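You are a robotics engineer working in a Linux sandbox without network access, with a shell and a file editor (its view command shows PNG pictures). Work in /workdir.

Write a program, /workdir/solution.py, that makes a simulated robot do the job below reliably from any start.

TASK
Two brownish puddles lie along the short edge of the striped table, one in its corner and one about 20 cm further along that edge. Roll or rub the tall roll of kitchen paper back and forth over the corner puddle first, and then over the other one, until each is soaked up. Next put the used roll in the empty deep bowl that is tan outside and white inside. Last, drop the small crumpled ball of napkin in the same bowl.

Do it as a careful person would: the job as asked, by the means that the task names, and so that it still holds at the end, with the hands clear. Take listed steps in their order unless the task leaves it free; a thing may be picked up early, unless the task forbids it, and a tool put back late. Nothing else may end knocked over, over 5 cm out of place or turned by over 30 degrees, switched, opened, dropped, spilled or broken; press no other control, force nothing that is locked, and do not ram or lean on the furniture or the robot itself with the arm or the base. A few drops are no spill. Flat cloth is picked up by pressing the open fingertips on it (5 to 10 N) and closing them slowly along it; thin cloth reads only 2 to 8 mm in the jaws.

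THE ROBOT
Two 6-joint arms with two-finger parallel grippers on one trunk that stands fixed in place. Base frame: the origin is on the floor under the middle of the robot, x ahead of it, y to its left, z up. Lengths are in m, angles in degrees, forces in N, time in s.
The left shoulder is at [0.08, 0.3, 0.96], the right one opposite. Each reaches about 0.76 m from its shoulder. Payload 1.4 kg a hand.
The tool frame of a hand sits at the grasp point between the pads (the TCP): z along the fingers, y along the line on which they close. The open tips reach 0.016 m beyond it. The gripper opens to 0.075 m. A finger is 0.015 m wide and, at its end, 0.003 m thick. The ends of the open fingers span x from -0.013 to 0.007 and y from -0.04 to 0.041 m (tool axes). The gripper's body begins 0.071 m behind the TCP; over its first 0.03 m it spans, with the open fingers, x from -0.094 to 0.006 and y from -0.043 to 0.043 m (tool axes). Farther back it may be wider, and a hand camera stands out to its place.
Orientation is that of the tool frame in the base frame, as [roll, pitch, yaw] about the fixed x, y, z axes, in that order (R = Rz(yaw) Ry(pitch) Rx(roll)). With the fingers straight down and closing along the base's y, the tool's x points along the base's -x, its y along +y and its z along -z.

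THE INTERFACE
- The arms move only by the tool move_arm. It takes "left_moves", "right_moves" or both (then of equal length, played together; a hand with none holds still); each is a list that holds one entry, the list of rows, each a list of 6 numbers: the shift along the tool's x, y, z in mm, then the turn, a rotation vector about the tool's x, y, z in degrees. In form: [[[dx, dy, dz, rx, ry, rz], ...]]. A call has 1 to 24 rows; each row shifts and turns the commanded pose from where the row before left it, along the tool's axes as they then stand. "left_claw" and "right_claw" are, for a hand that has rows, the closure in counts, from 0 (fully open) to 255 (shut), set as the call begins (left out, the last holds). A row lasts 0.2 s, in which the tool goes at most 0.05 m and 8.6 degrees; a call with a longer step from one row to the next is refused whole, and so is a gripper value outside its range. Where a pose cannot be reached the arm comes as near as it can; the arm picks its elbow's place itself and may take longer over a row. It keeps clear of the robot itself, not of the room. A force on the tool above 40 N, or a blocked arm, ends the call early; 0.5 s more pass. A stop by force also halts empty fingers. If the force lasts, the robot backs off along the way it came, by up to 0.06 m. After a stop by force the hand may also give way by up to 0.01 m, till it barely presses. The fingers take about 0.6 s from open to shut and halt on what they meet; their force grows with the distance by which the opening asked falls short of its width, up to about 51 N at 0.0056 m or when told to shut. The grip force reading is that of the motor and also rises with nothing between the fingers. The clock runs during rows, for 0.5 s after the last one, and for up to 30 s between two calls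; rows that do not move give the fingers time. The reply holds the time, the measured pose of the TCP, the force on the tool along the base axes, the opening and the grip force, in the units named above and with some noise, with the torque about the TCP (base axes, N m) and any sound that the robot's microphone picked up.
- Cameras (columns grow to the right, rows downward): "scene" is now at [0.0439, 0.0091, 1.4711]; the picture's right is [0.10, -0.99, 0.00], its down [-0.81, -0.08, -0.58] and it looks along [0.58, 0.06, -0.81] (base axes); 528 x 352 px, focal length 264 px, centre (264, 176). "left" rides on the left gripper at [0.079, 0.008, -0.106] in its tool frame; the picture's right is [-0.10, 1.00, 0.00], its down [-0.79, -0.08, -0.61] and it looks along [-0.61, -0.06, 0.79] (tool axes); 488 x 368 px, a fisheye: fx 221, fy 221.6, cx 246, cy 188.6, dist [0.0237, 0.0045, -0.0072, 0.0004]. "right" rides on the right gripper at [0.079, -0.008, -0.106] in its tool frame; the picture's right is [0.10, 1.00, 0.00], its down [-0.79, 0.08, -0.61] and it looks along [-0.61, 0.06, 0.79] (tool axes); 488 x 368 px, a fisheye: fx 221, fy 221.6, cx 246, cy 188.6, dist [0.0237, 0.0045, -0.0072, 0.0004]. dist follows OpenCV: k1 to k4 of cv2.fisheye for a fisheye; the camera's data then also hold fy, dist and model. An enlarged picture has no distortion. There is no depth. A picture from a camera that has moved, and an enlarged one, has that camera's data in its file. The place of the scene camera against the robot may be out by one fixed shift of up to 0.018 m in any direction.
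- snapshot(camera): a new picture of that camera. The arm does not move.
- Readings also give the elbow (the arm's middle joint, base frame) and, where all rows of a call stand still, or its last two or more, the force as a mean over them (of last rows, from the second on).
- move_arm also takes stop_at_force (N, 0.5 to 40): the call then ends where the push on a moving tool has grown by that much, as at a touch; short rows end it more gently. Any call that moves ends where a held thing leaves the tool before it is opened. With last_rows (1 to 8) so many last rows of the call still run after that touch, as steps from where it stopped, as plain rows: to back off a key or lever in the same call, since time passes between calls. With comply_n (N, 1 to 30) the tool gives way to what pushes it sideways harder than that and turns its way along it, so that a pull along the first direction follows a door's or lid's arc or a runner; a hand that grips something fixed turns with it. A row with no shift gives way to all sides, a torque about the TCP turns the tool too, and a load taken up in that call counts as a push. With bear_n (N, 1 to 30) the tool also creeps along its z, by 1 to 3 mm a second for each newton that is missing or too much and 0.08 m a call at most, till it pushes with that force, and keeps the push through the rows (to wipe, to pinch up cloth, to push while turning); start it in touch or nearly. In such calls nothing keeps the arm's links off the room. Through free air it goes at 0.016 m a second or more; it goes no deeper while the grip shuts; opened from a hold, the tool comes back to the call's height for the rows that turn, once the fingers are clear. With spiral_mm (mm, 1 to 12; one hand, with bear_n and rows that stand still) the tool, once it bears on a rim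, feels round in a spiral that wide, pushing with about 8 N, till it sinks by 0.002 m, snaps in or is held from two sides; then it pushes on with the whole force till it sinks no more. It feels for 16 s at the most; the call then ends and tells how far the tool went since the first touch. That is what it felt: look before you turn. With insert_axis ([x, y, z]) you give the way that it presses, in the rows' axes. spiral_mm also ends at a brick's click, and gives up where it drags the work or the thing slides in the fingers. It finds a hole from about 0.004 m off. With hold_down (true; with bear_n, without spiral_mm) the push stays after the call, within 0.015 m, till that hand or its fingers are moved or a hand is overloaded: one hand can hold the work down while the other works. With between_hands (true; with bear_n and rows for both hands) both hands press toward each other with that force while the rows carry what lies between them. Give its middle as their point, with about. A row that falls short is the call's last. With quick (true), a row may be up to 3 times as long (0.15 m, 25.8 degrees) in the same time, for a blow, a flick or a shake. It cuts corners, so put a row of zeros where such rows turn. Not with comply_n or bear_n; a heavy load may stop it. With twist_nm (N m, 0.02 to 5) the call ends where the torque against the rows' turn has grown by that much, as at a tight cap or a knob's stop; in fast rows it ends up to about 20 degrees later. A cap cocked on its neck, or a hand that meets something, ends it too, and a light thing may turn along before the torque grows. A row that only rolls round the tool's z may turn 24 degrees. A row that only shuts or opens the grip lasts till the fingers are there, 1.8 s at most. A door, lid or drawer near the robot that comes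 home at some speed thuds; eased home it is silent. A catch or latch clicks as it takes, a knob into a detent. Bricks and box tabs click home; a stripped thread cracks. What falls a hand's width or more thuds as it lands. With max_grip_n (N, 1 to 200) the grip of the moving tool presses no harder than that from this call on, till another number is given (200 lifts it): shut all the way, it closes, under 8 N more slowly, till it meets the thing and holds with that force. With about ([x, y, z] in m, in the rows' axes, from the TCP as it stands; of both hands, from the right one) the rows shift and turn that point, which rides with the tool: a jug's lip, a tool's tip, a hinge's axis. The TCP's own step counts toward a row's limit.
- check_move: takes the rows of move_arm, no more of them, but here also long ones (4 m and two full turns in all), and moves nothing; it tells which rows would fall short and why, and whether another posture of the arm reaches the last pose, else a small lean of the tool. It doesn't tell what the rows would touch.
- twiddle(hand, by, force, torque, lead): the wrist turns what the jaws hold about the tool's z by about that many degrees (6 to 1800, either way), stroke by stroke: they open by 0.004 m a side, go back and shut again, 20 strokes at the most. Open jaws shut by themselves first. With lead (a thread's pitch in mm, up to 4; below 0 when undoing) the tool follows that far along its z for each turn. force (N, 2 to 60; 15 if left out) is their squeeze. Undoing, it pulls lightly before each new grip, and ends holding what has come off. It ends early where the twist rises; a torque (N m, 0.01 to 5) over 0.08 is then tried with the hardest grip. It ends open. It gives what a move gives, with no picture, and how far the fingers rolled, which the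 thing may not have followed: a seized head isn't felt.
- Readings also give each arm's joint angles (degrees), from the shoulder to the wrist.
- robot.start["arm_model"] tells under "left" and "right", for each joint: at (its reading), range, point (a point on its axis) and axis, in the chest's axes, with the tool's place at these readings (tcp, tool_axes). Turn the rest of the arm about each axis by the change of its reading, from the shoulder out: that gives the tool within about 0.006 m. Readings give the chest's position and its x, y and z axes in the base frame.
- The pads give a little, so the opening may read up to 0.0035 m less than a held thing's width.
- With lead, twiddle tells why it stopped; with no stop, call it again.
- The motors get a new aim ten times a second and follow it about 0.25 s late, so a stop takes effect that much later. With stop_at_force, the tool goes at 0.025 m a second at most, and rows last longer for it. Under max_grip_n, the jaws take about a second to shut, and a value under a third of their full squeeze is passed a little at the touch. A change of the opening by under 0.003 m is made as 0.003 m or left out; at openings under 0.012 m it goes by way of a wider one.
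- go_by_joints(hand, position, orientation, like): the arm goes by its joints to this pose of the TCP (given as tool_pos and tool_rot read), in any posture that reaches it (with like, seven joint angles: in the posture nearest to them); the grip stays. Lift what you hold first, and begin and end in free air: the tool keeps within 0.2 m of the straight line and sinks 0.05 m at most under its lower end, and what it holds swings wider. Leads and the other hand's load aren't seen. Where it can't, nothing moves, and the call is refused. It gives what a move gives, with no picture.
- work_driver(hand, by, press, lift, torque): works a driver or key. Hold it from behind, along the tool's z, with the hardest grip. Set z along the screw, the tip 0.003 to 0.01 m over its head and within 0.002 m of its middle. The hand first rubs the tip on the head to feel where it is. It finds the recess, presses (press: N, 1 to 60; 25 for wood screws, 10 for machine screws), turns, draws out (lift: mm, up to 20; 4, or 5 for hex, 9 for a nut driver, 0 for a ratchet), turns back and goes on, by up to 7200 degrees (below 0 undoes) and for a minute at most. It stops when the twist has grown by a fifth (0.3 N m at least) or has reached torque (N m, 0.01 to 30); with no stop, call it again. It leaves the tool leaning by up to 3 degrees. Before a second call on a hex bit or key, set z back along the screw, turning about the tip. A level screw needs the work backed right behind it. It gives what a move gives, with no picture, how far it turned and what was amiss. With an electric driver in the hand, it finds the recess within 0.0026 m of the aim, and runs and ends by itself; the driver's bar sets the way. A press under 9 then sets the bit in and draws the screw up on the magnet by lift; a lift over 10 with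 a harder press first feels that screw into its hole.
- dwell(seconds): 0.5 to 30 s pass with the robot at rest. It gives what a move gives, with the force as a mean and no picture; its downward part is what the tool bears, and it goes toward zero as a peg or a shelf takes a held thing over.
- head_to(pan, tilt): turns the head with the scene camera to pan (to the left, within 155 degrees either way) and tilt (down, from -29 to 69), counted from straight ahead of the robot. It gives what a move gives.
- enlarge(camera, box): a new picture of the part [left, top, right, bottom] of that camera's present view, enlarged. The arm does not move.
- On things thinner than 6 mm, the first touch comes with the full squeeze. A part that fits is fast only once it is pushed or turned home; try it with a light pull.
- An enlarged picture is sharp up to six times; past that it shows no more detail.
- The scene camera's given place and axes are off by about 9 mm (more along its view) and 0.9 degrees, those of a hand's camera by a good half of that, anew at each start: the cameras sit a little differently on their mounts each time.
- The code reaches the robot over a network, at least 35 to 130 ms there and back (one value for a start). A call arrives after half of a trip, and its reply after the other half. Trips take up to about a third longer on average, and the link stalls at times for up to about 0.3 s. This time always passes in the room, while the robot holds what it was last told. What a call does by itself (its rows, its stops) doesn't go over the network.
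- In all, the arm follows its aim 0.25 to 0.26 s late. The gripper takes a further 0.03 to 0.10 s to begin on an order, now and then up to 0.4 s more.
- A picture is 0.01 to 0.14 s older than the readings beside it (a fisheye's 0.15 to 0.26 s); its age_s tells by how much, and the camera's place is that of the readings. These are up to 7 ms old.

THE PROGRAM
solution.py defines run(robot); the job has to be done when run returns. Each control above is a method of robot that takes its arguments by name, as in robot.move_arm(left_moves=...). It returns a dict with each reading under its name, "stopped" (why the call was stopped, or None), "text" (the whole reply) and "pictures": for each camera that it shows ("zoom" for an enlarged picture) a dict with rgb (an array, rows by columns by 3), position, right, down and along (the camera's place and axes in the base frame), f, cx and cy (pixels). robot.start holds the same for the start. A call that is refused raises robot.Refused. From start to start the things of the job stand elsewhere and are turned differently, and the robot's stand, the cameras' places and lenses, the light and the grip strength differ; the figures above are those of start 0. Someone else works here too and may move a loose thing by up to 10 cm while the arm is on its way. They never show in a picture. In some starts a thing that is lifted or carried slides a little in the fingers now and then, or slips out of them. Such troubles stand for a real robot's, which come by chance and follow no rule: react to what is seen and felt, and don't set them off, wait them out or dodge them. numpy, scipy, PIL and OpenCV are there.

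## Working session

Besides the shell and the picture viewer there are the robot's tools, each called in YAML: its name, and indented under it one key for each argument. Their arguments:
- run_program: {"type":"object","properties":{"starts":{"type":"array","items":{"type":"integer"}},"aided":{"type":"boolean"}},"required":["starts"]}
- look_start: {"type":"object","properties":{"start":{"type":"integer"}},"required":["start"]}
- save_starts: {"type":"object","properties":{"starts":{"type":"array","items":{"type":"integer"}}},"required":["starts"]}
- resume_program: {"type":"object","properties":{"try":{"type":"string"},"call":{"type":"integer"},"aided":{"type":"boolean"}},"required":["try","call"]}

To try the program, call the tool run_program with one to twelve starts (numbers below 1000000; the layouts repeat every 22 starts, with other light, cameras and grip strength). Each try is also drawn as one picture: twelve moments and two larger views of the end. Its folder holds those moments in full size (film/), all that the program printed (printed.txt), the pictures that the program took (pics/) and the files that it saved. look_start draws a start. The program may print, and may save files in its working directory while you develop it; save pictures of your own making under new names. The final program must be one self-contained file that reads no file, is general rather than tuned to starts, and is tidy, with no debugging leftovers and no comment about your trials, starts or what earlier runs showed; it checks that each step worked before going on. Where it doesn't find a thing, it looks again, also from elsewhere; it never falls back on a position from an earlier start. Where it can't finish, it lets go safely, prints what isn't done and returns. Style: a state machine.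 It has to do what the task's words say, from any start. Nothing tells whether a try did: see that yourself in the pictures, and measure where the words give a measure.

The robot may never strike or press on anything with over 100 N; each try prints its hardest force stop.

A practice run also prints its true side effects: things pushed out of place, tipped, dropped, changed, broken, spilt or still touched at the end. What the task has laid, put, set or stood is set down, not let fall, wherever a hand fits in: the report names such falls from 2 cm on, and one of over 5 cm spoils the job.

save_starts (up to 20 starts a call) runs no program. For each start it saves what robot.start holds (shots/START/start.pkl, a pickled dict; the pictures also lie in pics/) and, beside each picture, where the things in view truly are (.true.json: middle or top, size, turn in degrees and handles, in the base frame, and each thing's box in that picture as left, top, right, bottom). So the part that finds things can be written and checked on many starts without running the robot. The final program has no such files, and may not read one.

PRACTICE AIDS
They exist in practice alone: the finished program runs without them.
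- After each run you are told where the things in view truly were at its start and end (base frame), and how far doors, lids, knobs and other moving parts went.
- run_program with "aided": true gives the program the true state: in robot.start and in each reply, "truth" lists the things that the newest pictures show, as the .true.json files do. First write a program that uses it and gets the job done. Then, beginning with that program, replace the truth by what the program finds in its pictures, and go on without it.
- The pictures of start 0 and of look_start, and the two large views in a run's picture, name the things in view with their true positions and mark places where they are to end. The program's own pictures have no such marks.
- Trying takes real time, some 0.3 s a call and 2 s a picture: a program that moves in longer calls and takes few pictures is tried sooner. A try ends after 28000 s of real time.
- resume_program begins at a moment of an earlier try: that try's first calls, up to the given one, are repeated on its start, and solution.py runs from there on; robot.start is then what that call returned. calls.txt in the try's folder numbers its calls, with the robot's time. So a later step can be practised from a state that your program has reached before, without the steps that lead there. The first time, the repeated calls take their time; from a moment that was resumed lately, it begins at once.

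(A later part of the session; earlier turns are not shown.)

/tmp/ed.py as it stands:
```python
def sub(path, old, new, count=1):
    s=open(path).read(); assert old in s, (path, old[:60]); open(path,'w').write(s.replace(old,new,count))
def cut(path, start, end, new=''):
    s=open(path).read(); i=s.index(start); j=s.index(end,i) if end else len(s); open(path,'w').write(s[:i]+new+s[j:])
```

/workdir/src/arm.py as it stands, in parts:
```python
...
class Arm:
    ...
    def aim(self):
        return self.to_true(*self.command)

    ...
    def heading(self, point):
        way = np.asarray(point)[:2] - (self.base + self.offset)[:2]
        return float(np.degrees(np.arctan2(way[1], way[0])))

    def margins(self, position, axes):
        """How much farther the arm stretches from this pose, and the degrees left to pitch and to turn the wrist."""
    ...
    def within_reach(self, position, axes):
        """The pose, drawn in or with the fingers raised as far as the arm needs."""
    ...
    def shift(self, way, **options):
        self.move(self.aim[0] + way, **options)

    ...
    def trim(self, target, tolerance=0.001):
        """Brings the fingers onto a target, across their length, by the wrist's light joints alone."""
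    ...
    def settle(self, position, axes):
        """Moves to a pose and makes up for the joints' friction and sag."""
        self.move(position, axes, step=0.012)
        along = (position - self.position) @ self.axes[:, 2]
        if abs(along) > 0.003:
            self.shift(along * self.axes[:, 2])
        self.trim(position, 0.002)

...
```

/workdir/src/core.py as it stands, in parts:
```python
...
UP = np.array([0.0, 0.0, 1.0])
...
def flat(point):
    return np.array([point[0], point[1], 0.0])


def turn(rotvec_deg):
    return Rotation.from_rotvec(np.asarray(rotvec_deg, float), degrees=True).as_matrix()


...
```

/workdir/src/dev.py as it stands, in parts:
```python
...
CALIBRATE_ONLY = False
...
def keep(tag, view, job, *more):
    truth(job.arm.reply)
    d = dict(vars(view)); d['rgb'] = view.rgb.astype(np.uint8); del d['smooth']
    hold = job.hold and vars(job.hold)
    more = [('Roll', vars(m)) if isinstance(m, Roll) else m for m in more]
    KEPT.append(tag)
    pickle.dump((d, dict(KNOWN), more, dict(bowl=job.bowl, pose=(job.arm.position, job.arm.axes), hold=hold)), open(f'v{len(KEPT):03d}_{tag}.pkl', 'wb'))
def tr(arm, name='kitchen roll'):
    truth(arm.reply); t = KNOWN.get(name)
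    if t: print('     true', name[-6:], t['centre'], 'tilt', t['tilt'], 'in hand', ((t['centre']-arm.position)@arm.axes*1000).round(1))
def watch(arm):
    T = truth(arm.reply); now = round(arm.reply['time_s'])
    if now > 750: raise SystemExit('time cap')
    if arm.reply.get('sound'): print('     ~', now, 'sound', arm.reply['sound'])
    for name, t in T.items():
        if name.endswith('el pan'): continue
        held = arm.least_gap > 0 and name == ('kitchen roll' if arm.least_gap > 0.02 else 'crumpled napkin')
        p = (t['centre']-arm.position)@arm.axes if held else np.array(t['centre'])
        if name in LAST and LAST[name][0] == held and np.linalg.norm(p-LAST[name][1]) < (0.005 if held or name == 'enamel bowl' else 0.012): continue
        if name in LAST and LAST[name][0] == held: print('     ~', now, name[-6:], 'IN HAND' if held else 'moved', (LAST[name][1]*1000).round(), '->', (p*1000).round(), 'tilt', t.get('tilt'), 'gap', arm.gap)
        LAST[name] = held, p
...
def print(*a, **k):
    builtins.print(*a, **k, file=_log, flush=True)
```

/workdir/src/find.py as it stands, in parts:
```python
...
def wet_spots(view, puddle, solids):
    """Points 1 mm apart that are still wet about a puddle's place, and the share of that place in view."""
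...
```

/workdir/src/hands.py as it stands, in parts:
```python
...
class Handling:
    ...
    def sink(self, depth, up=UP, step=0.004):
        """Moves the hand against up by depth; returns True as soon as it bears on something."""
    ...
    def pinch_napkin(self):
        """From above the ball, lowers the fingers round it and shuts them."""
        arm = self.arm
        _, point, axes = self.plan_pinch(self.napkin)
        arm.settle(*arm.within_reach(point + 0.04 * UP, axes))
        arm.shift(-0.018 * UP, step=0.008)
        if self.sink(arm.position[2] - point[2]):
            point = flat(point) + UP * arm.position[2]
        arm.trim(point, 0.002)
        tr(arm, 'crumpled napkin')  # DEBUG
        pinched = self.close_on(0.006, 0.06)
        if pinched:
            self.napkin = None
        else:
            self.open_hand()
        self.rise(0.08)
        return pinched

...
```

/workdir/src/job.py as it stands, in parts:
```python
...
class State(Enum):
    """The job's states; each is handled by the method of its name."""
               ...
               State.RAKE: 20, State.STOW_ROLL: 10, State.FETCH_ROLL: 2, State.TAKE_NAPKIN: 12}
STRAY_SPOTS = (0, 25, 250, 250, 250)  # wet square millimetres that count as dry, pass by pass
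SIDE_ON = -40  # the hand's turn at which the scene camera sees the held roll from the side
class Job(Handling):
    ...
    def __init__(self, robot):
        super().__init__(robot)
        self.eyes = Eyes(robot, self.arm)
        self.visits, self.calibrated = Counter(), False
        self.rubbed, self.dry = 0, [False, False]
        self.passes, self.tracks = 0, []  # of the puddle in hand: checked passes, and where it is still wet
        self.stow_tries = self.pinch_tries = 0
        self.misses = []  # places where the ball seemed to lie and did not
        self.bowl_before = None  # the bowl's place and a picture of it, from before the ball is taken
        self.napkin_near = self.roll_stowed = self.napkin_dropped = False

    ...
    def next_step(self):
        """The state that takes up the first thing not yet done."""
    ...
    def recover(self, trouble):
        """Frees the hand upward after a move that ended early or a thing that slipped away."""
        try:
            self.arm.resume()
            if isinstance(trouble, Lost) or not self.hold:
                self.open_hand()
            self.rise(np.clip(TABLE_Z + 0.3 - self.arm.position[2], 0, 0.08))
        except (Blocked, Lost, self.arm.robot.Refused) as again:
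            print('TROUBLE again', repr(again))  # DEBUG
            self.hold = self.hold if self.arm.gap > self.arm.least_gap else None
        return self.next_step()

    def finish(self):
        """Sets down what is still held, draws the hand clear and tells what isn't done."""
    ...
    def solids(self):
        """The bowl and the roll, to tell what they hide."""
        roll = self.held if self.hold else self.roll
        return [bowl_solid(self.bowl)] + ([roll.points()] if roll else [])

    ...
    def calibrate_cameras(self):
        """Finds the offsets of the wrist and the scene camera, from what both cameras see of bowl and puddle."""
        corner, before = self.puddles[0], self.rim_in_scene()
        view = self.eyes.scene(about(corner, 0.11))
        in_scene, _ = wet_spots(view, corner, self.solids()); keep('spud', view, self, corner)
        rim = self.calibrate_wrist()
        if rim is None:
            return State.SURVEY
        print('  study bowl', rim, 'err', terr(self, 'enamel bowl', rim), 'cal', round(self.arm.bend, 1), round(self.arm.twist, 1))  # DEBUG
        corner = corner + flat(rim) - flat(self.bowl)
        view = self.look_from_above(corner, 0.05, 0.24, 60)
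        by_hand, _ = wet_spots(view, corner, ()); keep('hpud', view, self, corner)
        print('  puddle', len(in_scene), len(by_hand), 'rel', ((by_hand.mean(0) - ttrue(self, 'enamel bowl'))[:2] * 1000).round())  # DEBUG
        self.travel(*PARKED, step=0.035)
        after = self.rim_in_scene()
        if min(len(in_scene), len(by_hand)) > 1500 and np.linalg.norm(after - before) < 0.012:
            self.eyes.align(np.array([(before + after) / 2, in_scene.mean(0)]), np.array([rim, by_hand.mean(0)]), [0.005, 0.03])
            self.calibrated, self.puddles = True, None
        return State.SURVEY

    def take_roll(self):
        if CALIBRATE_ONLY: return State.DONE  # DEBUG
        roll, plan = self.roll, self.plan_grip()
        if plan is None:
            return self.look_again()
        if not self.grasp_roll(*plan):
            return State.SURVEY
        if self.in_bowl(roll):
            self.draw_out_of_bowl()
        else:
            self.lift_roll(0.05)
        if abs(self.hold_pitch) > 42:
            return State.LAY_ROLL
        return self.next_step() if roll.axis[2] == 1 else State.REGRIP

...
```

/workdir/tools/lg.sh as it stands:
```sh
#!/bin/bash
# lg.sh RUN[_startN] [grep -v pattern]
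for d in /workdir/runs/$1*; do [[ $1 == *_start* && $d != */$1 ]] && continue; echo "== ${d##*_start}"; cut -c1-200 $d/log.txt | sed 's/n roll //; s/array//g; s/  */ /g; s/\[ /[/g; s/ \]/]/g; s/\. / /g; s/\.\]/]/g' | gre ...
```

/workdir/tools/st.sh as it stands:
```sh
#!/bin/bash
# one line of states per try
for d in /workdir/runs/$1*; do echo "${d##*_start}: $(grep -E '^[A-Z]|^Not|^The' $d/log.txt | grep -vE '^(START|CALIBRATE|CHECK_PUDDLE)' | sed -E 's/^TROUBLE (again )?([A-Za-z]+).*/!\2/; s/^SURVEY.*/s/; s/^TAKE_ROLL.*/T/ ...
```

```bash
cd /workdir; python3 - <<'E'
import sys; sys.path.insert(0,'/tmp')
from ed import *
H='/workdir/src/hands.py'
cut(H,'''        arm.settle(*arm.within_reach(point + 0.04 * UP, axes))''','''        pinched = self.close_on''','''        LOGMOVES.append(point)  # DEBUG
        arm.settle(*arm.within_reach(point + 0.04 * UP, axes))
        arm.shift(-0.018 * UP, step=0.008)
        if self.sink(arm.position[2] - point[2]):
            point = flat(point) + UP * arm.position[2]
        arm.trim(point, 0.002)
        LOGMOVES.clear(); tr(arm, 'crumpled napkin')  # DEBUG
''')
D='/workdir/src/dev.py'
sub(D,'''def watch(arm):
''','''LOGMOVES = []
def watch(arm):
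    if LOGMOVES:
        import inspect
        p = LOGMOVES[0]; h = turn([0, 0, arm.heading(p)])
        print('      mv', [f.function for f in inspect.stack()[2:5] if f.function not in ('move', 'shift')][0], 'at', ((arm.position - p) @ h * 1000).round(), 'aim', ((arm.aim[0] - p) @ h * 1000).round(), 'pitch', round(np.degrees(np.arcsin(-arm.axes[2, 2]))), np.round(arm.margins(*arm.aim), 3))
''')
J='/workdir/src/job.py'
sub(J,"        in_scene, _ = wet_spots(view, corner, self.solids()); keep('spud', view, self, corner)\n","        in_scene, _ = wet_spots(view, corner, self.solids())\n        keep('spud', view, self, corner)  # DEBUG\n")
sub(J,"        by_hand, _ = wet_spots(view, corner, ()); keep('hpud', view, self, corner)\n","        by_hand, _ = wet_spots(view, corner, ())\n        keep('hpud', view, self, corner)  # DEBUG\n")
sub(J,"        if CALIBRATE_ONLY: return State.DONE  # DEBUG\n","")
sub(J,'''        return self.next_step()

    def finish''','''        self.troubles += 1
        return self.next_step() if self.troubles < MOST_TROUBLES else State.DONE

    def finish''')
sub(J,"self.visits, self.calibrated = Counter(), False","self.visits, self.troubles, self.calibrated = Counter(), 0, False")
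sub(J,"STRAY_SPOTS = (","MOST_TROUBLES = 8\nSTRAY_SPOTS = (")
E
tools/b.sh
```

```text
(no output)
```

run_program:
  starts: [35,120,83,67,155,159,167,168,169,170,172,173]
  aided: true

```text
start 35: the program ran to its end; ended at 225 s after 194 calls; force stops 0; side effects: none; picture: runs/031_start35/film.png
truly, at the start (base frame, m): kitchen roll middle [0.707, 0.211, 0.949], turned 4.0 degrees; enamel bowl middle [0.49, -0.13, 0.915], turned -90.0 degrees; crumpled napkin middle [0.63, 0.036, 0.87], turned 146.0 degrees; striped cloth middle [0.578, -0.39, 0.946], its own corners [[0.347, -0.237, 0.933], [0.383, -0.57, 0.925], [0.793, -0.539, 0.928], [0.764, -0.223, 0.908]], 92% lying open; dough crate middle [0.575, -0.395, 0.896], turned -86.0 degrees
truly, at the end (base frame, m): kitchen roll middle [0.49, -0.123, 0.953], turned 23.0 degrees; enamel bowl middle [0.49, -0.13, 0.915], turned -90.0 degrees; crumpled napkin middle [0.517, -0.171, 0.875], turned 155.0 degrees; striped cloth middle [0.578, -0.39, 0.946], its own corners [[0.347, -0.237, 0.933], [0.383, -0.57, 0.925], [0.793, -0.539, 0.928], [0.764, -0.223, 0.908]], 92% lying open; dough crate middle [0.575, -0.395, 0.896], turned -86.0 degrees
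truly, parts that move: red storage box latch turns from 0 (shut) to 80 (open) degrees: -0 at the start, -0 to -0 on the way, -0 at the end; red storage box lid turns from 0 (shut) to 110 (open) degrees: -0 at the start, -0 to -0 on the way, -0 at the end

start 120: the program ran to its end; ended at 340 s after 295 calls; force stops 0; side effects: none; picture: runs/031_start120/film.png
truly, at the start (base frame, m): kitchen roll middle [0.793, 0.126, 0.949], turned -104.0 degrees; enamel bowl middle [0.59, -0.13, 0.915], turned -90.0 degrees; crumpled napkin middle [0.758, -0.059, 0.87], turned 177.0 degrees; dough crate middle [0.675, -0.395, 0.896], turned -86.0 degrees; dough crate lid middle [0.675, -0.395, 0.945], turned -86.0 degrees; striped cloth middle [0.678, -0.39, 0.946], its own corners [[0.447, -0.237, 0.933], [0.483, -0.57, 0.925], [0.893, -0.539, 0.928], [0.864, -0.223, 0.908]], 92% lying open
truly, at the end (base frame, m): kitchen roll middle [0.574, -0.117, 0.953], turned 20.0 degrees; enamel bowl middle [0.59, -0.13, 0.915], turned -90.0 degrees; crumpled napkin middle [0.624, -0.086, 0.874], turned -111.0 degrees; dough crate middle [0.675, -0.395, 0.896], turned -86.0 degrees; dough crate lid middle [0.675, -0.395, 0.945], turned -86.0 degrees; striped cloth middle [0.678, -0.39, 0.946], its own corners [[0.447, -0.237, 0.933], [0.483, -0.57, 0.925], [0.893, -0.539, 0.928], [0.864, -0.223, 0.908]], 92% lying open
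truly, parts that move: red storage box latch turns from 0 (shut) to 80 (open) degrees: -0 at the start, -0 to -0 on the way, -0 at the end; red storage box lid turns from 0 (shut) to 110 (open) degrees: -0 at the start, -0 to -0 on the way, -0 at the end

start 83: the program ran to its end; ended at 296 s after 239 calls; force stops 0; side effects: none; picture: runs/031_start83/film.png
truly, at the start (base frame, m): kitchen roll middle [0.709, -0.011, 0.949], turned 28.0 degrees; enamel bowl middle [0.54, -0.23, 0.915], turned -90.0 degrees; crumpled napkin middle [0.692, -0.106, 0.87], turned -149.0 degrees; dough crate middle [0.625, -0.495, 0.896], turned -86.0 degrees; dough crate lid middle [0.625, -0.495, 0.945], turned -86.0 degrees; striped cloth middle [0.628, -0.49, 0.946], its own corners [[0.397, -0.337, 0.933], [0.433, -0.67, 0.925], [0.843, -0.639, 0.928], [0.814, -0.323, 0.908]], 92% lying open
truly, at the end (base frame, m): kitchen roll middle [0.521, -0.226, 0.953], turned 30.0 degrees; enamel bowl middle [0.54, -0.23, 0.915], turned -90.0 degrees; dough crate middle [0.625, -0.495, 0.896], turned -86.0 degrees; dough crate lid middle [0.625, -0.495, 0.945], turned -86.0 degrees; striped cloth middle [0.628, -0.49, 0.946], its own corners [[0.397, -0.337, 0.933], [0.433, -0.67, 0.925], [0.843, -0.639, 0.928], [0.814, -0.323, 0.908]], 92% lying open
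truly, parts that move: red storage box latch turns from 0 (shut) to 80 (open) degrees: -0 at the start, -0 to -0 on the way, -0 at the end; red storage box lid turns from 0 (shut) to 110 (open) degrees: -0 at the start, -0 to -0 on the way, -0 at the end

start 67: the program ran to its end; ended at 283 s after 234 calls; force stops 0; side effects: none; picture: runs/031_start67/film.png
truly, at the start (base frame, m): kitchen roll middle [0.709, 0.099, 0.949], turned -30.0 degrees; enamel bowl middle [0.54, -0.13, 0.915], turned -90.0 degrees; crumpled napkin middle [0.691, -0.03, 0.87], turned -158.0 degrees; dough crate middle [0.625, -0.395, 0.896], turned -86.0 degrees; dough crate lid middle [0.625, -0.395, 0.945], turned -86.0 degrees; striped cloth middle [0.628, -0.39, 0.946], its own corners [[0.397, -0.237, 0.933], [0.433, -0.57, 0.925], [0.843, -0.539, 0.928], [0.814, -0.223, 0.908]], 92% lying open
truly, at the end (base frame, m): kitchen roll middle [0.53, -0.117, 0.953], turned 26.0 degrees; enamel bowl middle [0.54, -0.13, 0.915], turned -90.0 degrees; crumpled napkin middle [0.579, -0.158, 0.872], turned -144.0 degrees; dough crate middle [0.625, -0.395, 0.896], turned -86.0 degrees; dough crate lid middle [0.625, -0.395, 0.945], turned -86.0 degrees; striped cloth middle [0.628, -0.39, 0.946], its own corners [[0.397, -0.237, 0.933], [0.433, -0.57, 0.925], [0.843, -0.539, 0.928], [0.814, -0.223, 0.908]], 92% lying open
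truly, parts that move: red storage box latch turns from 0 (shut) to 80 (open) degrees: -0 at the start, -0 to -0 on the way, -0 at the end; red storage box lid turns from 0 (shut) to 110 (open) degrees: -0 at the start, -0 to -0 on the way, -0 at the end

start 155: the program ran to its end; ended at 365 s after 323 calls; force stops 0; side effects: none; picture: runs/031_start155/film.png
truly, at the start (base frame, m): kitchen roll middle [0.709, 0.099, 0.949], turned -30.0 degrees; enamel bowl middle [0.54, -0.13, 0.915], turned -90.0 degrees; crumpled napkin middle [0.691, -0.03, 0.87], turned -158.0 degrees; dough crate middle [0.625, -0.395, 0.896], turned -86.0 degrees; dough crate lid middle [0.625, -0.395, 0.945], turned -86.0 degrees; striped cloth middle [0.628, -0.39, 0.946], its own corners [[0.397, -0.237, 0.933], [0.433, -0.57, 0.925], [0.843, -0.539, 0.928], [0.814, -0.223, 0.908]], 92% lying open
truly, at the end (base frame, m): kitchen roll middle [0.53, -0.117, 0.953], turned 26.0 degrees; enamel bowl middle [0.54, -0.13, 0.915], turned -90.0 degrees; crumpled napkin middle [0.564, -0.173, 0.872], turned -85.0 degrees; dough crate middle [0.625, -0.395, 0.896], turned -86.0 degrees; dough crate lid middle [0.625, -0.395, 0.945], turned -86.0 degrees; striped cloth middle [0.628, -0.39, 0.946], its own corners [[0.397, -0.237, 0.933], [0.433, -0.57, 0.925], [0.843, -0.539, 0.928], [0.814, -0.223, 0.908]], 92% lying open
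truly, parts that move: red storage box latch turns from 0 (shut) to 80 (open) degrees: -0 at the start, -0 to -0 on the way, -0 at the end; red storage box lid turns from 0 (shut) to 110 (open) degrees: -0 at the start, -0 to -0 on the way, -0 at the end

start 159: the program ran to its end; ended at 268 s after 230 calls; force stops 0; side effects: none; picture: runs/031_start159/film.png
truly, at the start (base frame, m): kitchen roll middle [0.625, 0.139, 0.949], turned 132.0 degrees; enamel bowl middle [0.49, -0.18, 0.915], turned -90.0 degrees; crumpled napkin middle [0.563, 0.007, 0.87], turned 159.0 degrees; striped cloth middle [0.578, -0.44, 0.946], its own corners [[0.347, -0.287, 0.933], [0.383, -0.62, 0.925], [0.793, -0.589, 0.928], [0.764, -0.273, 0.908]], 92% lying open; dough crate middle [0.575, -0.445, 0.896], turned -86.0 degrees
truly, at the end (base frame, m): kitchen roll middle [0.479, -0.176, 0.953], turned 22.0 degrees; enamel bowl middle [0.49, -0.18, 0.915], turned -90.0 degrees; crumpled napkin middle [0.534, -0.191, 0.872], turned 161.0 degrees; striped cloth middle [0.578, -0.44, 0.946], its own corners [[0.347, -0.287, 0.933], [0.383, -0.62, 0.925], [0.793, -0.589, 0.928], [0.764, -0.273, 0.908]], 92% lying open; dough crate middle [0.575, -0.445, 0.896], turned -86.0 degrees
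truly, parts that move: red storage box latch turns from 0 (shut) to 80 (open) degrees: -0 at the start, -0 to -0 on the way, -0 at the end; red storage box lid turns from 0 (shut) to 110 (open) degrees: -0 at the start, -0 to -0 on the way, -0 at the end

start 167: the program ran to its end; ended at 283 s after 246 calls; force stops 0; side effects: none; picture: runs/031_start167/film.png
truly, at the start (base frame, m): kitchen roll middle [0.707, 0.211, 0.949], turned 4.0 degrees; enamel bowl middle [0.49, -0.13, 0.915], turned -90.0 degrees; crumpled napkin middle [0.63, 0.036, 0.87], turned 146.0 degrees; striped cloth middle [0.578, -0.39, 0.946], its own corners [[0.347, -0.237, 0.933], [0.383, -0.57, 0.925], [0.793, -0.539, 0.928], [0.764, -0.223, 0.908]], 92% lying open; dough crate middle [0.575, -0.395, 0.896], turned -86.0 degrees
truly, at the end (base frame, m): kitchen roll middle [0.483, -0.122, 0.953], turned 29.0 degrees; enamel bowl middle [0.49, -0.13, 0.915], turned -90.0 degrees; crumpled napkin middle [0.518, -0.174, 0.874], turned -157.0 degrees; striped cloth middle [0.578, -0.39, 0.946], its own corners [[0.347, -0.237, 0.933], [0.383, -0.57, 0.925], [0.793, -0.539, 0.928], [0.764, -0.223, 0.908]], 92% lying open; dough crate middle [0.575, -0.395, 0.896], turned -86.0 degrees
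truly, parts that move: red storage box latch turns from 0 (shut) to 80 (open) degrees: -0 at the start, -0 to -0 on the way, -0 at the end; red storage box lid turns from 0 (shut) to 110 (open) degrees: -0 at the start, -0 to -0 on the way, -0 at the end

start 168: the program ran to its end; ended at 263 s after 226 calls; force stops 0; side effects: none; picture: runs/031_start168/film.png
truly, at the start (base frame, m): kitchen roll middle [0.68, 0.052, 0.949], turned -60.0 degrees; enamel bowl middle [0.59, -0.18, 0.915], turned -90.0 degrees; crumpled napkin middle [0.761, 0.044, 0.87], turned -89.0 degrees; dough crate middle [0.675, -0.445, 0.896], turned -86.0 degrees; dough crate lid middle [0.675, -0.445, 0.945], turned -86.0 degrees; striped cloth middle [0.678, -0.44, 0.946], its own corners [[0.447, -0.287, 0.933], [0.483, -0.62, 0.925], [0.893, -0.589, 0.928], [0.864, -0.273, 0.908]], 92% lying open
truly, at the end (base frame, m): kitchen roll middle [0.586, -0.169, 0.953], turned 5.0 degrees; enamel bowl middle [0.59, -0.18, 0.915], turned -90.0 degrees; dough crate middle [0.675, -0.445, 0.896], turned -86.0 degrees; dough crate lid middle [0.675, -0.445, 0.945], turned -86.0 degrees; striped cloth middle [0.678, -0.44, 0.946], its own corners [[0.447, -0.287, 0.933], [0.483, -0.62, 0.925], [0.893, -0.589, 0.928], [0.864, -0.273, 0.908]], 92% lying open
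truly, parts that move: red storage box latch turns from 0 (shut) to 80 (open) degrees: -0 at the start, -0 to -0 on the way, -0 at the end; red storage box lid turns from 0 (shut) to 110 (open) degrees: -0 at the start, -0 to -0 on the way, -0 at the end

start 169: the program ran to its end; ended at 283 s after 251 calls; force stops 0; side effects: none; picture: runs/031_start169/film.png
truly, at the start (base frame, m): kitchen roll middle [0.68, 0.068, 0.949], turned -152.0 degrees; enamel bowl middle [0.49, -0.18, 0.915], turned -90.0 degrees; crumpled napkin middle [0.672, -0.03, 0.87], turned -34.0 degrees; striped cloth middle [0.578, -0.44, 0.946], its own corners [[0.347, -0.287, 0.933], [0.383, -0.62, 0.925], [0.793, -0.589, 0.928], [0.764, -0.273, 0.908]], 92% lying open; dough crate middle [0.575, -0.445, 0.896], turned -86.0 degrees
truly, at the end (base frame, m): kitchen roll middle [0.475, -0.176, 0.953], turned 0.0 degrees; enamel bowl middle [0.49, -0.18, 0.915], turned -90.0 degrees; crumpled napkin middle [0.526, -0.192, 0.873], turned -74.0 degrees; striped cloth middle [0.578, -0.44, 0.946], its own corners [[0.347, -0.287, 0.933], [0.383, -0.62, 0.925], [0.793, -0.589, 0.928], [0.764, -0.273, 0.908]], 92% lying open; dough crate middle [0.575, -0.445, 0.896], turned -86.0 degrees
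truly, parts that move: red storage box latch turns from 0 (shut) to 80 (open) degrees: -0 at the start, -0 to -0 on the way, -0 at the end; red storage box lid turns from 0 (shut) to 110 (open) degrees: -0 at the start, -0 to -0 on the way, -0 at the end

start 170: the program ran to its end; ended at 219 s after 179 calls; force stops 0; side effects: none; picture: runs/031_start170/film.png
truly, at the start (base frame, m): kitchen roll middle [0.675, 0.088, 0.949], turned 101.0 degrees; enamel bowl middle [0.54, -0.18, 0.915], turned -90.0 degrees; crumpled napkin middle [0.586, 0.041, 0.87], turned 69.0 degrees; dough crate middle [0.625, -0.445, 0.896], turned -86.0 degrees; dough crate lid middle [0.625, -0.445, 0.945], turned -86.0 degrees; striped cloth middle [0.628, -0.44, 0.946], its own corners [[0.397, -0.287, 0.933], [0.433, -0.62, 0.925], [0.843, -0.589, 0.928], [0.814, -0.273, 0.908]], 92% lying open
truly, at the end (base frame, m): kitchen roll middle [0.542, -0.165, 0.953], turned 22.0 degrees; enamel bowl middle [0.54, -0.18, 0.915], turned -90.0 degrees; dough crate middle [0.625, -0.445, 0.896], turned -86.0 degrees; dough crate lid middle [0.625, -0.445, 0.945], turned -86.0 degrees; striped cloth middle [0.628, -0.44, 0.946], its own corners [[0.397, -0.287, 0.933], [0.433, -0.62, 0.925], [0.843, -0.589, 0.928], [0.814, -0.273, 0.907]], 92% lying open
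truly, parts that move: red storage box latch turns from 0 (shut) to 80 (open) degrees: -0 at the start, -0 to -0 on the way, -0 at the end

start 172: the program ran to its end; ended at 379 s after 337 calls; force stops 0; side effects: none; picture: runs/031_start172/film.png
truly, at the start (base frame, m): kitchen roll middle [0.707, -0.007, 0.949], turned 112.0 degrees; enamel bowl middle [0.54, -0.23, 0.915], turned -90.0 degrees; crumpled napkin middle [0.685, -0.12, 0.87], turned -133.0 degrees; dough crate middle [0.625, -0.495, 0.896], turned -86.0 degrees; dough crate lid middle [0.625, -0.495, 0.945], turned -86.0 degrees; striped cloth middle [0.628, -0.49, 0.946], its own corners [[0.397, -0.337, 0.933], [0.433, -0.67, 0.925], [0.843, -0.639, 0.928], [0.814, -0.323, 0.908]], 92% lying open
truly, at the end (base frame, m): kitchen roll middle [0.524, -0.24, 0.953], turned 17.0 degrees; enamel bowl middle [0.54, -0.23, 0.915], turned -90.0 degrees; crumpled napkin middle [0.583, -0.205, 0.874], turned 78.0 degrees; dough crate middle [0.625, -0.495, 0.896], turned -86.0 degrees; dough crate lid middle [0.625, -0.495, 0.945], turned -86.0 degrees; striped cloth middle [0.628, -0.49, 0.946], its own corners [[0.397, -0.337, 0.933], [0.433, -0.67, 0.925], [0.843, -0.639, 0.928], [0.814, -0.323, 0.908]], 92% lying open
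truly, parts that move: red storage box latch turns from 0 (shut) to 80 (open) degrees: -0 at the start, -0 to -0 on the way, -0 at the end; red storage box lid turns from 0 (shut) to 110 (open) degrees: -0 at the start, -0 to -0 on the way, -0 at the end

start 173: the program ran to its end; ended at 260 s after 233 calls; force stops 0; side effects: none; picture: runs/031_start173/film.png
truly, at the start (base frame, m): kitchen roll middle [0.797, 0.124, 0.949], turned 96.0 degrees; enamel bowl middle [0.59, -0.13, 0.915], turned -90.0 degrees; crumpled napkin middle [0.681, 0.05, 0.87], turned 42.0 degrees; dough crate middle [0.675, -0.395, 0.896], turned -86.0 degrees; dough crate lid middle [0.675, -0.395, 0.945], turned -86.0 degrees; striped cloth middle [0.678, -0.39, 0.946], its own corners [[0.447, -0.237, 0.933], [0.483, -0.57, 0.925], [0.893, -0.539, 0.928], [0.864, -0.223, 0.908]], 92% lying open
truly, at the end (base frame, m): kitchen roll middle [0.565, -0.137, 0.953], turned 29.0 degrees; enamel bowl middle [0.59, -0.13, 0.915], turned -90.0 degrees; crumpled napkin middle [0.616, -0.083, 0.872], turned -4.0 degrees; dough crate middle [0.675, -0.395, 0.896], turned -86.0 degrees; dough crate lid middle [0.675, -0.395, 0.945], turned -86.0 degrees; striped cloth middle [0.678, -0.39, 0.946], its own corners [[0.447, -0.237, 0.933], [0.483, -0.57, 0.925], [0.893, -0.539, 0.928], [0.864, -0.223, 0.908]], 92% lying open
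truly, parts that move: red storage box latch turns from 0 (shut) to 80 (open) degrees: -0 at the start, -0 to -0 on the way, -0 at the end; red storage box lid turns from 0 (shut) to 110 (open) degrees: -0 at the start, -0 to -0 on the way, -0 at the end
```

```bash
cd /workdir; tools/st.sh 031; grep -h "changed" runs/031*/log.txt | cut -c1-70 | sed 's/  */ /g'| paste - - -; for s in 35 120 83 155 172; do tools/lg.sh 031_start$s | grep -E "^==| mv |pinch|true napkin" | head -14| cut -c1-130; done
```

```text
120: s s T G s T G s T rub rub K K K K STOW s N D 
155: s s T G s T rub rub K K K G s T K K STOW s N D 
159: s s T G s T rub rub K G s T K STOW s N D 
167: s s T G s T rub rub K STOW G s T STOW s N D 
168: s s T G s T rub rub K K K STOW s N D 
169: s s T G s T G s T rub rub K K STOW s N D 
170: s s T G s T rub rub K STOW s N D 
172: s s T G s T rub rub rub K K G s T K K K STOW s N D 
173: s s T G s T rub rub rub K K STOW s N D 
35: s s T G s T rub rub K STOW s N D 
67: s s T G s T rub rub rub K K STOW s N D 
83: s s T G s T rub rub K !Blocked K K STOW s N !Blocked N D 
 changed 0.9361612796783447 nap at [0.032 0.041 0.024]	 changed 0.9860239624977112 nap at [ 0.022 -0.05 0.022]	 changed 1.0 nap at [ 0.045 -0.012 0.022]
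 changed 0.9973129630088806 nap at [ 0.029 -0.044 0.024]	 changed 0.2676694691181183 nap at [-0.038 -0.049 0.025]	 changed 1.0 nap at [ 0.037 -0.008 0.023]
 changed 0.08397137373685837 nap at [-0.044 -0.025 0.025]	 changed 0.9835041761398315 nap at [0.048 0.032 0.024]	 changed 0.949923038482666 nap at [0.035 0.057 0.022]
 changed 0.9841675758361816 nap at [ 0.026 -0.043 0.025]	 changed 0.9909340739250183 nap at [ 0.038 -0.035 0.022]	 changed 0.2244098037481308 nap at [0. 0.055 0.024]
== 35
 pinch 0.019 [0.622 0.036 0.872] [0.673 -0.315 -0.669]
 mv settle at [1 1 49] aim [2 -2 85] pitch 42 [0.011 50.273 76.994]
 mv settle at [3 1 41] aim [0 0 40] pitch 42 [0.028 60.999 76.994]
 mv trim at [3 -0 42] aim [3 0 37] pitch 42 [0.025 60.751 76.996]
 mv trim at [1 0 39] aim [1 -1 35] pitch 42 [0.025 60.091 76.712]
 mv pinch_napkin at [0 -0 26] aim [-1 -1 34] pitch 42 [0.025 59.391 76.775]
 mv sink at [0 -0 22] aim [-1 -1 16] pitch 42 [0.03 62.963 76.775]
 mv sink at [0 -1 16] aim [-1 -1 12] pitch 42 [0.031 63.726 76.775]
 mv sink at [1 -0 14] aim [-1 -1 8] pitch 42 [0.032 64.479 76.775]
 mv sink at [1 -1 10] aim [-1 -1 4] pitch 42 [0.033 65.222 76.775]
 mv sink at [0 -0 6] aim [-1 -1 -0] pitch 42 [0.034 65.955 76.775]
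 mv sink at [-0 -0 2] aim [-1 -1 -4] pitch 42 [0.035 66.678 76.775]
 mv sink at [0 0 -2] aim [-1 -1 -8] pitch 42 [0.036 67.392 76.775]
== 120
 pinch 0.016 [0.623 0.088 0.872] [0.602 -0.226 -0.766]
 mv settle at [1 2 50] aim [-8 5 85] pitch 49 [0.006 38.059 76.999]
 mv settle at [3 3 38] aim [0 0 40] pitch 50 [0.015 46.922 76.999]
 mv trim at [4 -1 38] aim [4 0 35] pitch 50 [0.013 46.759 76.997]
 mv trim at [3 -1 38] aim [3 -3 35] pitch 50 [0.013 46.413 76.084]
 mv pinch_napkin at [2 -1 22] aim [1 -2 34] pitch 50 [0.013 45.933 76.306]
 mv sink at [3 -1 19] aim [1 -2 16] pitch 50 [0.018 49.925 76.306]
 mv sink at [3 -1 17] aim [1 -2 12] pitch 50 [0.02 50.765 76.306]
 mv sink at [3 -1 11] aim [1 -2 8] pitch 50 [0.021 51.59 76.306]
 mv sink at [3 -1 9] aim [1 -2 4] pitch 50 [0.022 52.401 76.306]
 mv sink at [3 -1 5] aim [1 -2 -0] pitch 50 [0.023 53.199 76.306]
 mv sink at [3 -2 -1] aim [1 -2 -4] pitch 50 [0.024 53.984 76.306]
 mv trim at [2 -1 -4] aim [1 -2 -8] pitch 51 [0.025 54.757 76.306]
== 83
 pinch 0.013 [0.616 -0.055 0.872] [0.615 -0.417 -0.669]
 mv settle at [-2 0 46] aim [-14 -4 85] pitch 42 [0.004 46.882 76.998]
 mv settle at [4 1 40] aim [-0 -0 40] pitch 41 [0.007 53.405 76.998]
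 mv trim at [2 1 40] aim [4 0 36] pitch 42 [0.004 52.698 76.996]
 mv pinch_napkin at [2 1 19] aim [2 -1 35] pitch 43 [0.004 52.049 76.806]
 mv sink at [1 1 10] aim [2 -1 17] pitch 43 [0.009 56.256 76.806]
 mv sink at [1 0 6] aim [2 -1 13] pitch 43 [0.01 57.125 76.806]
 mv sink at [1 0 1] aim [2 -1 9] pitch 43 [0.011 57.974 76.806]
 true napkin [0.619, -0.053, 0.87] tilt 0 in hand [6.1 -1.7 -1.7]
 pinch 0.015 [0.576 -0.014 0.872] [0.492 -0.321 -0.809]
 mv settle at [-2 1 34] aim [-16 1 85] pitch 51 [0.004 31.473 76.998]
 mv settle at [-3 1 34] aim [0 0 40] pitch 51 [0.025 48.847 76.998]
 mv trim at [0 1 35] aim [-2 -0 43] pitch 50 [0.026 48.794 76.998]
== 155
 pinch 0.017 [0.601 0.07 0.872] [0.594 -0.245 -0.766]
 mv settle at [1 3 46] aim [-12 8 85] pitch 45 [0.004 37.368 76.998]
 mv settle at [1 4 41] aim [0 0 40] pitch 46 [0.025 55.322 76.998]
 mv trim at [1 -0 42] aim [3 0 37] pitch 46 [0.024 55.208 76.996]
 mv trim at [1 -1 41] aim [1 -4 36] pitch 46 [0.024 54.794 75.708]
 mv pinch_napkin at [1 -0 25] aim [-1 -4 35] pitch 46 [0.024 54.281 75.759]
 mv sink at [1 -1 22] aim [-1 -4 17] pitch 46 [0.029 57.96 75.759]
 mv sink at [2 -1 19] aim [-1 -4 13] pitch 46 [0.03 58.745 75.759]
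 mv sink at [2 0 15] aim [-1 -4 9] pitch 46 [0.031 59.519 75.759]
 mv sink at [2 -1 12] aim [-1 -4 5] pitch 46 [0.032 60.282 75.759]
 mv sink at [2 -0 8] aim [-1 -4 1] pitch 46 [0.033 61.035 75.759]
 mv sink at [2 -1 3] aim [-1 -4 -3] pitch 46 [0.034 61.778 75.759]
 mv sink at [3 -1 -1] aim [-1 -4 -7] pitch 46 [0.035 62.512 75.759]
== 172
 pinch 0.013 [0.604 -0.01 0.872] [0.604 -0.343 -0.719]
 mv settle at [3 -1 52] aim [-7 -8 85] pitch 45 [0.004 42.538 76.998]
 mv settle at [5 -1 39] aim [0 0 40] pitch 46 [0.014 51.763 76.998]
 mv trim at [4 -1 38] aim [5 -0 35] pitch 46 [0.012 51.337 77]
 mv pinch_napkin at [2 -2 20] aim [2 1 34] pitch 47 [0.012 50.585 76.663]
 mv sink at [3 -1 18] aim [2 1 16] pitch 47 [0.017 54.524 76.663]
 mv sink at [4 -1 16] aim [2 1 12] pitch 46 [0.018 55.351 76.663]
 mv sink at [4 -1 14] aim [2 1 8] pitch 46 [0.019 56.164 76.663]
 mv sink at [3 -1 9] aim [2 1 4] pitch 46 [0.02 56.962 76.663]
 mv sink at [4 -1 7] aim [2 1 -0] pitch 46 [0.021 57.747 76.663]
 mv sink at [4 -1 3] aim [2 1 -4] pitch 46 [0.022 58.519 76.663]
 mv sink at [4 -1 -2] aim [2 1 -8] pitch 46 [0.023 59.278 76.663]
 true napkin [0.61, -0.009, 0.87] tilt 0 in hand [-1.8 -2.6 1.7]
```

```bash
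cd /workdir; tools/lg.sh 031_start83 'standing|off |puddles|roll in bowl|near|napkin\?| mv ' | grep -B9 -A4 TROUBLE | cut -c1-190; grep TROUBLE runs/031_start83/log.txt | cut -c1-400; grep -h -B3 "true napkin" runs/031*/log.txt | grep -E "mv|true" | awk '/true/{print p, $0} {p=$0}' | grep " mv " | sed 's/  */ /g; s/aim.*true napkin/ /' | cut -c1-120
```

```text
RAKE 150
 ~ 151 IN HAND [75 -1 24] -> [71 -4 25] tilt 3 gap 0.0526
 see hold 2.8 0.22
 check hold 1 pitch 28 depth 33 True err [9 -3 1]
 see bowl [0.543 -0.232 0.85] 0.88 err [3 -2]
 napkin! [0.688 -0.103 0.87] 0.79 err [-4 3]
 rake [15 0.06 0 0 0.049 0.011 0 0.029]
 ~ 159 IN HAND [71 -4 25] -> [78 -3 22] tilt 21 gap 0.0526
 check hold 1 pitch 28 depth 33 True err [11 -2 10]
TROUBLE Blocked('stopped in row 3 (left hand): the arm was blocked; the commanded pose is now the measured one') [0.68 -0.117 1.036] time_s: 164.2 left_tool_pos: [0.6564, -0.1198, 1.0725] le
RAKE 167
 ~ 171 IN HAND [78 -3 22] -> [74 -6 26] tilt 3 gap 0.0495
 see hold 2.6 0.21
 check hold 0 pitch 28 depth 33 True err [11 -4 3]
--
SURVEY 213
 bowl [0.544 -0.232 0.85] 0.83 err [3 -2]
TAKE_NAPKIN 217
 see bowl [0.542 -0.232 0.85] 0.81 err [2 -2]
 napkin! [0.62 -0.058 0.87] 0.83 err [1 -5]
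 pinch 0.013 [0.616 -0.055 0.872] [0.615 -0.417 -0.669]
 napkin! [0.628 -0.057 0.87] 0.88 err [9 -4]
 true napkin [0.619, -0.053, 0.87] tilt 0 in hand [6.1 -1.7 -1.7]
 ~ 235 napkin moved [627 -58 870] -> [579 -18 870] tilt 0 gap 0.0
TROUBLE Blocked('stopped in row 3 (left hand): the held thing left the tool; the commanded pose is now the measured one') [0.625 -0.055 0.871] time_s: 235.0 left_tool_pos: [0.6169, -0.0678, 
TAKE_NAPKIN 240
 see bowl [0.543 -0.232 0.85] 0.81 err [3 -2]
 napkin! [0.58 -0.017 0.87] 0.97 err [1 1]
 pinch 0.015 [0.576 -0.014 0.872] [0.492 -0.321 -0.809]
TROUBLE Blocked('stopped in row 3 (left hand): the arm was blocked; the commanded pose is now the measured one') [ 0.68  -0.117  1.036] time_s: 164.2 left_tool_pos: [0.6564, -0.1198, 1.0725] left_tool_rot: [30.2, 82.2, -4.2] left_ft_force: [-0.8, 1.6, -0.8] left_ft_torque: [0.0, -0.01,
TROUBLE Blocked('stopped in row 3 (left hand): the held thing left the tool; the commanded pose is now the measured one') [ 0.625 -0.055  0.871] time_s: 235.0 left_tool_pos: [0.6169, -0.0678, 0.8975] left_tool_rot: [174.0, 53.7, 138.7] left_ft_force: [1.2, 0.0, 0.1] left_mean force: [0.54, -0.6
 mv trim at [ 2. -1. -4.]   [0.622, 0.083, 0.867] tilt 142 in hand [1.4 1.5 0.3]
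 mv trim at [ 2. -1. -4.]   [0.604, 0.063, 0.867] tilt 138 in hand [ 5. 3.2 -3.2]
 mv trim at [ 4. -0. -4.]   [0.563, 0.007, 0.87] tilt 0 in hand [-3.6 1.3 0. ]
 mv trim at [ 2. 1. -3.]   [0.63, 0.036, 0.87] tilt 0 in hand [-4.8 1.7 4.1]
 mv trim at [ 3. 0. -4.]   [0.648, 0.036, 0.871] tilt 46 in hand [-2.7 1.1 -1.9]
 mv trim at [ 2. -1. -3.]   [0.607, 0.019, 0.87] tilt 0 in hand [ 1.4 10.3 -2.8]
 mv trim at [ 1. -1. -3.]   [0.586, 0.041, 0.87] tilt 0 in hand [-3.8 1.7 2. ]
 mv sink at [ 4. -1. -2.]   [0.61, -0.009, 0.87] tilt 0 in hand [-1.8 -2.6 1.7]
 mv sink at [ 3. 1. -3.]   [0.652, 0.072, 0.87] tilt 0 in hand [-0.5 2.4 -1.3]
 mv sink at [ 0. 0. -2.]   [0.63, 0.036, 0.87] tilt 0 in hand [-6. 1.6 6.2]
 mv trim at [ 4. -1. -4.]   [0.629, 0.024, 0.871] tilt 46 in hand [-0.6 1.9 -3.9]
 mv sink at [1. 0. 1.]   [0.619, -0.053, 0.87] tilt 0 in hand [ 6.1 -1.7 -1.7]
 mv trim at [ 1. -0. -0.]   [0.579, -0.018, 0.87] tilt 0 in hand [ 4.2 -0.1 -1.6]
```

```bash
cd /workdir && ls && ls src tools && cat tools/build.sh tools/b.sh && wc -l src/*.py solution.py
```

```text
__pycache__
pics
runs
shots
solution.py
src
start0
tools
view
src:
arm.py
core.py
dev.py
exp1.py
exp10.py
exp2.py
exp3.py
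exp4.py
exp5.py
exp6.py
exp7.py
exp8.py
exp9.py
find.py
hands.py
hands_old.py
job.py
napkin.py
rollfit.py
rollfit_old.py

tools:
b.sh
build.sh
fingers.py
kin.py
lay.py
lg.sh
lib.py
mont.py
p1.py
p2.py
p3.py
p4.py
p5.py
p6.py
p7.py
sheet.py
st.sh
t1.py
t10.py
t11.py
t12.py
t13.py
t14.py
t15.py
t16.py
t17.py
t18.py
t19.py
t2.py
t20.py
t21.py
t22.py
t23.py
t24.py
t25.py
t26.py
t27.py
t28.py
t29.py
t3.py
t4.py
t5.py
t6.py
t7.py
t8.py
t9.py
vk.py
#!/bin/bash
cd /workdir/src; cat "$@" > /workdir/solution.py; python3 -m py_compile /workdir/solution.py
#!/bin/bash
cd /workdir; tools/build.sh core.py arm.py rollfit.py find.py napkin.py dev.py hands.py job.py; python3 -m pyflakes solution.py 2>/dev/null
   211 src/arm.py
   244 src/core.py
    61 src/dev.py
    21 src/exp1.py
    37 src/exp10.py
    49 src/exp2.py
    19 src/exp3.py
    37 src/exp4.py
    16 src/exp5.py
    63 src/exp6.py
    28 src/exp7.py
    41 src/exp8.py
    18 src/exp9.py
   177 src/find.py
   463 src/hands.py
   227 src/hands_old.py
   522 src/job.py
    41 src/napkin.py
   190 src/rollfit.py
   153 src/rollfit_old.py
  1909 solution.py
  4527 total
```

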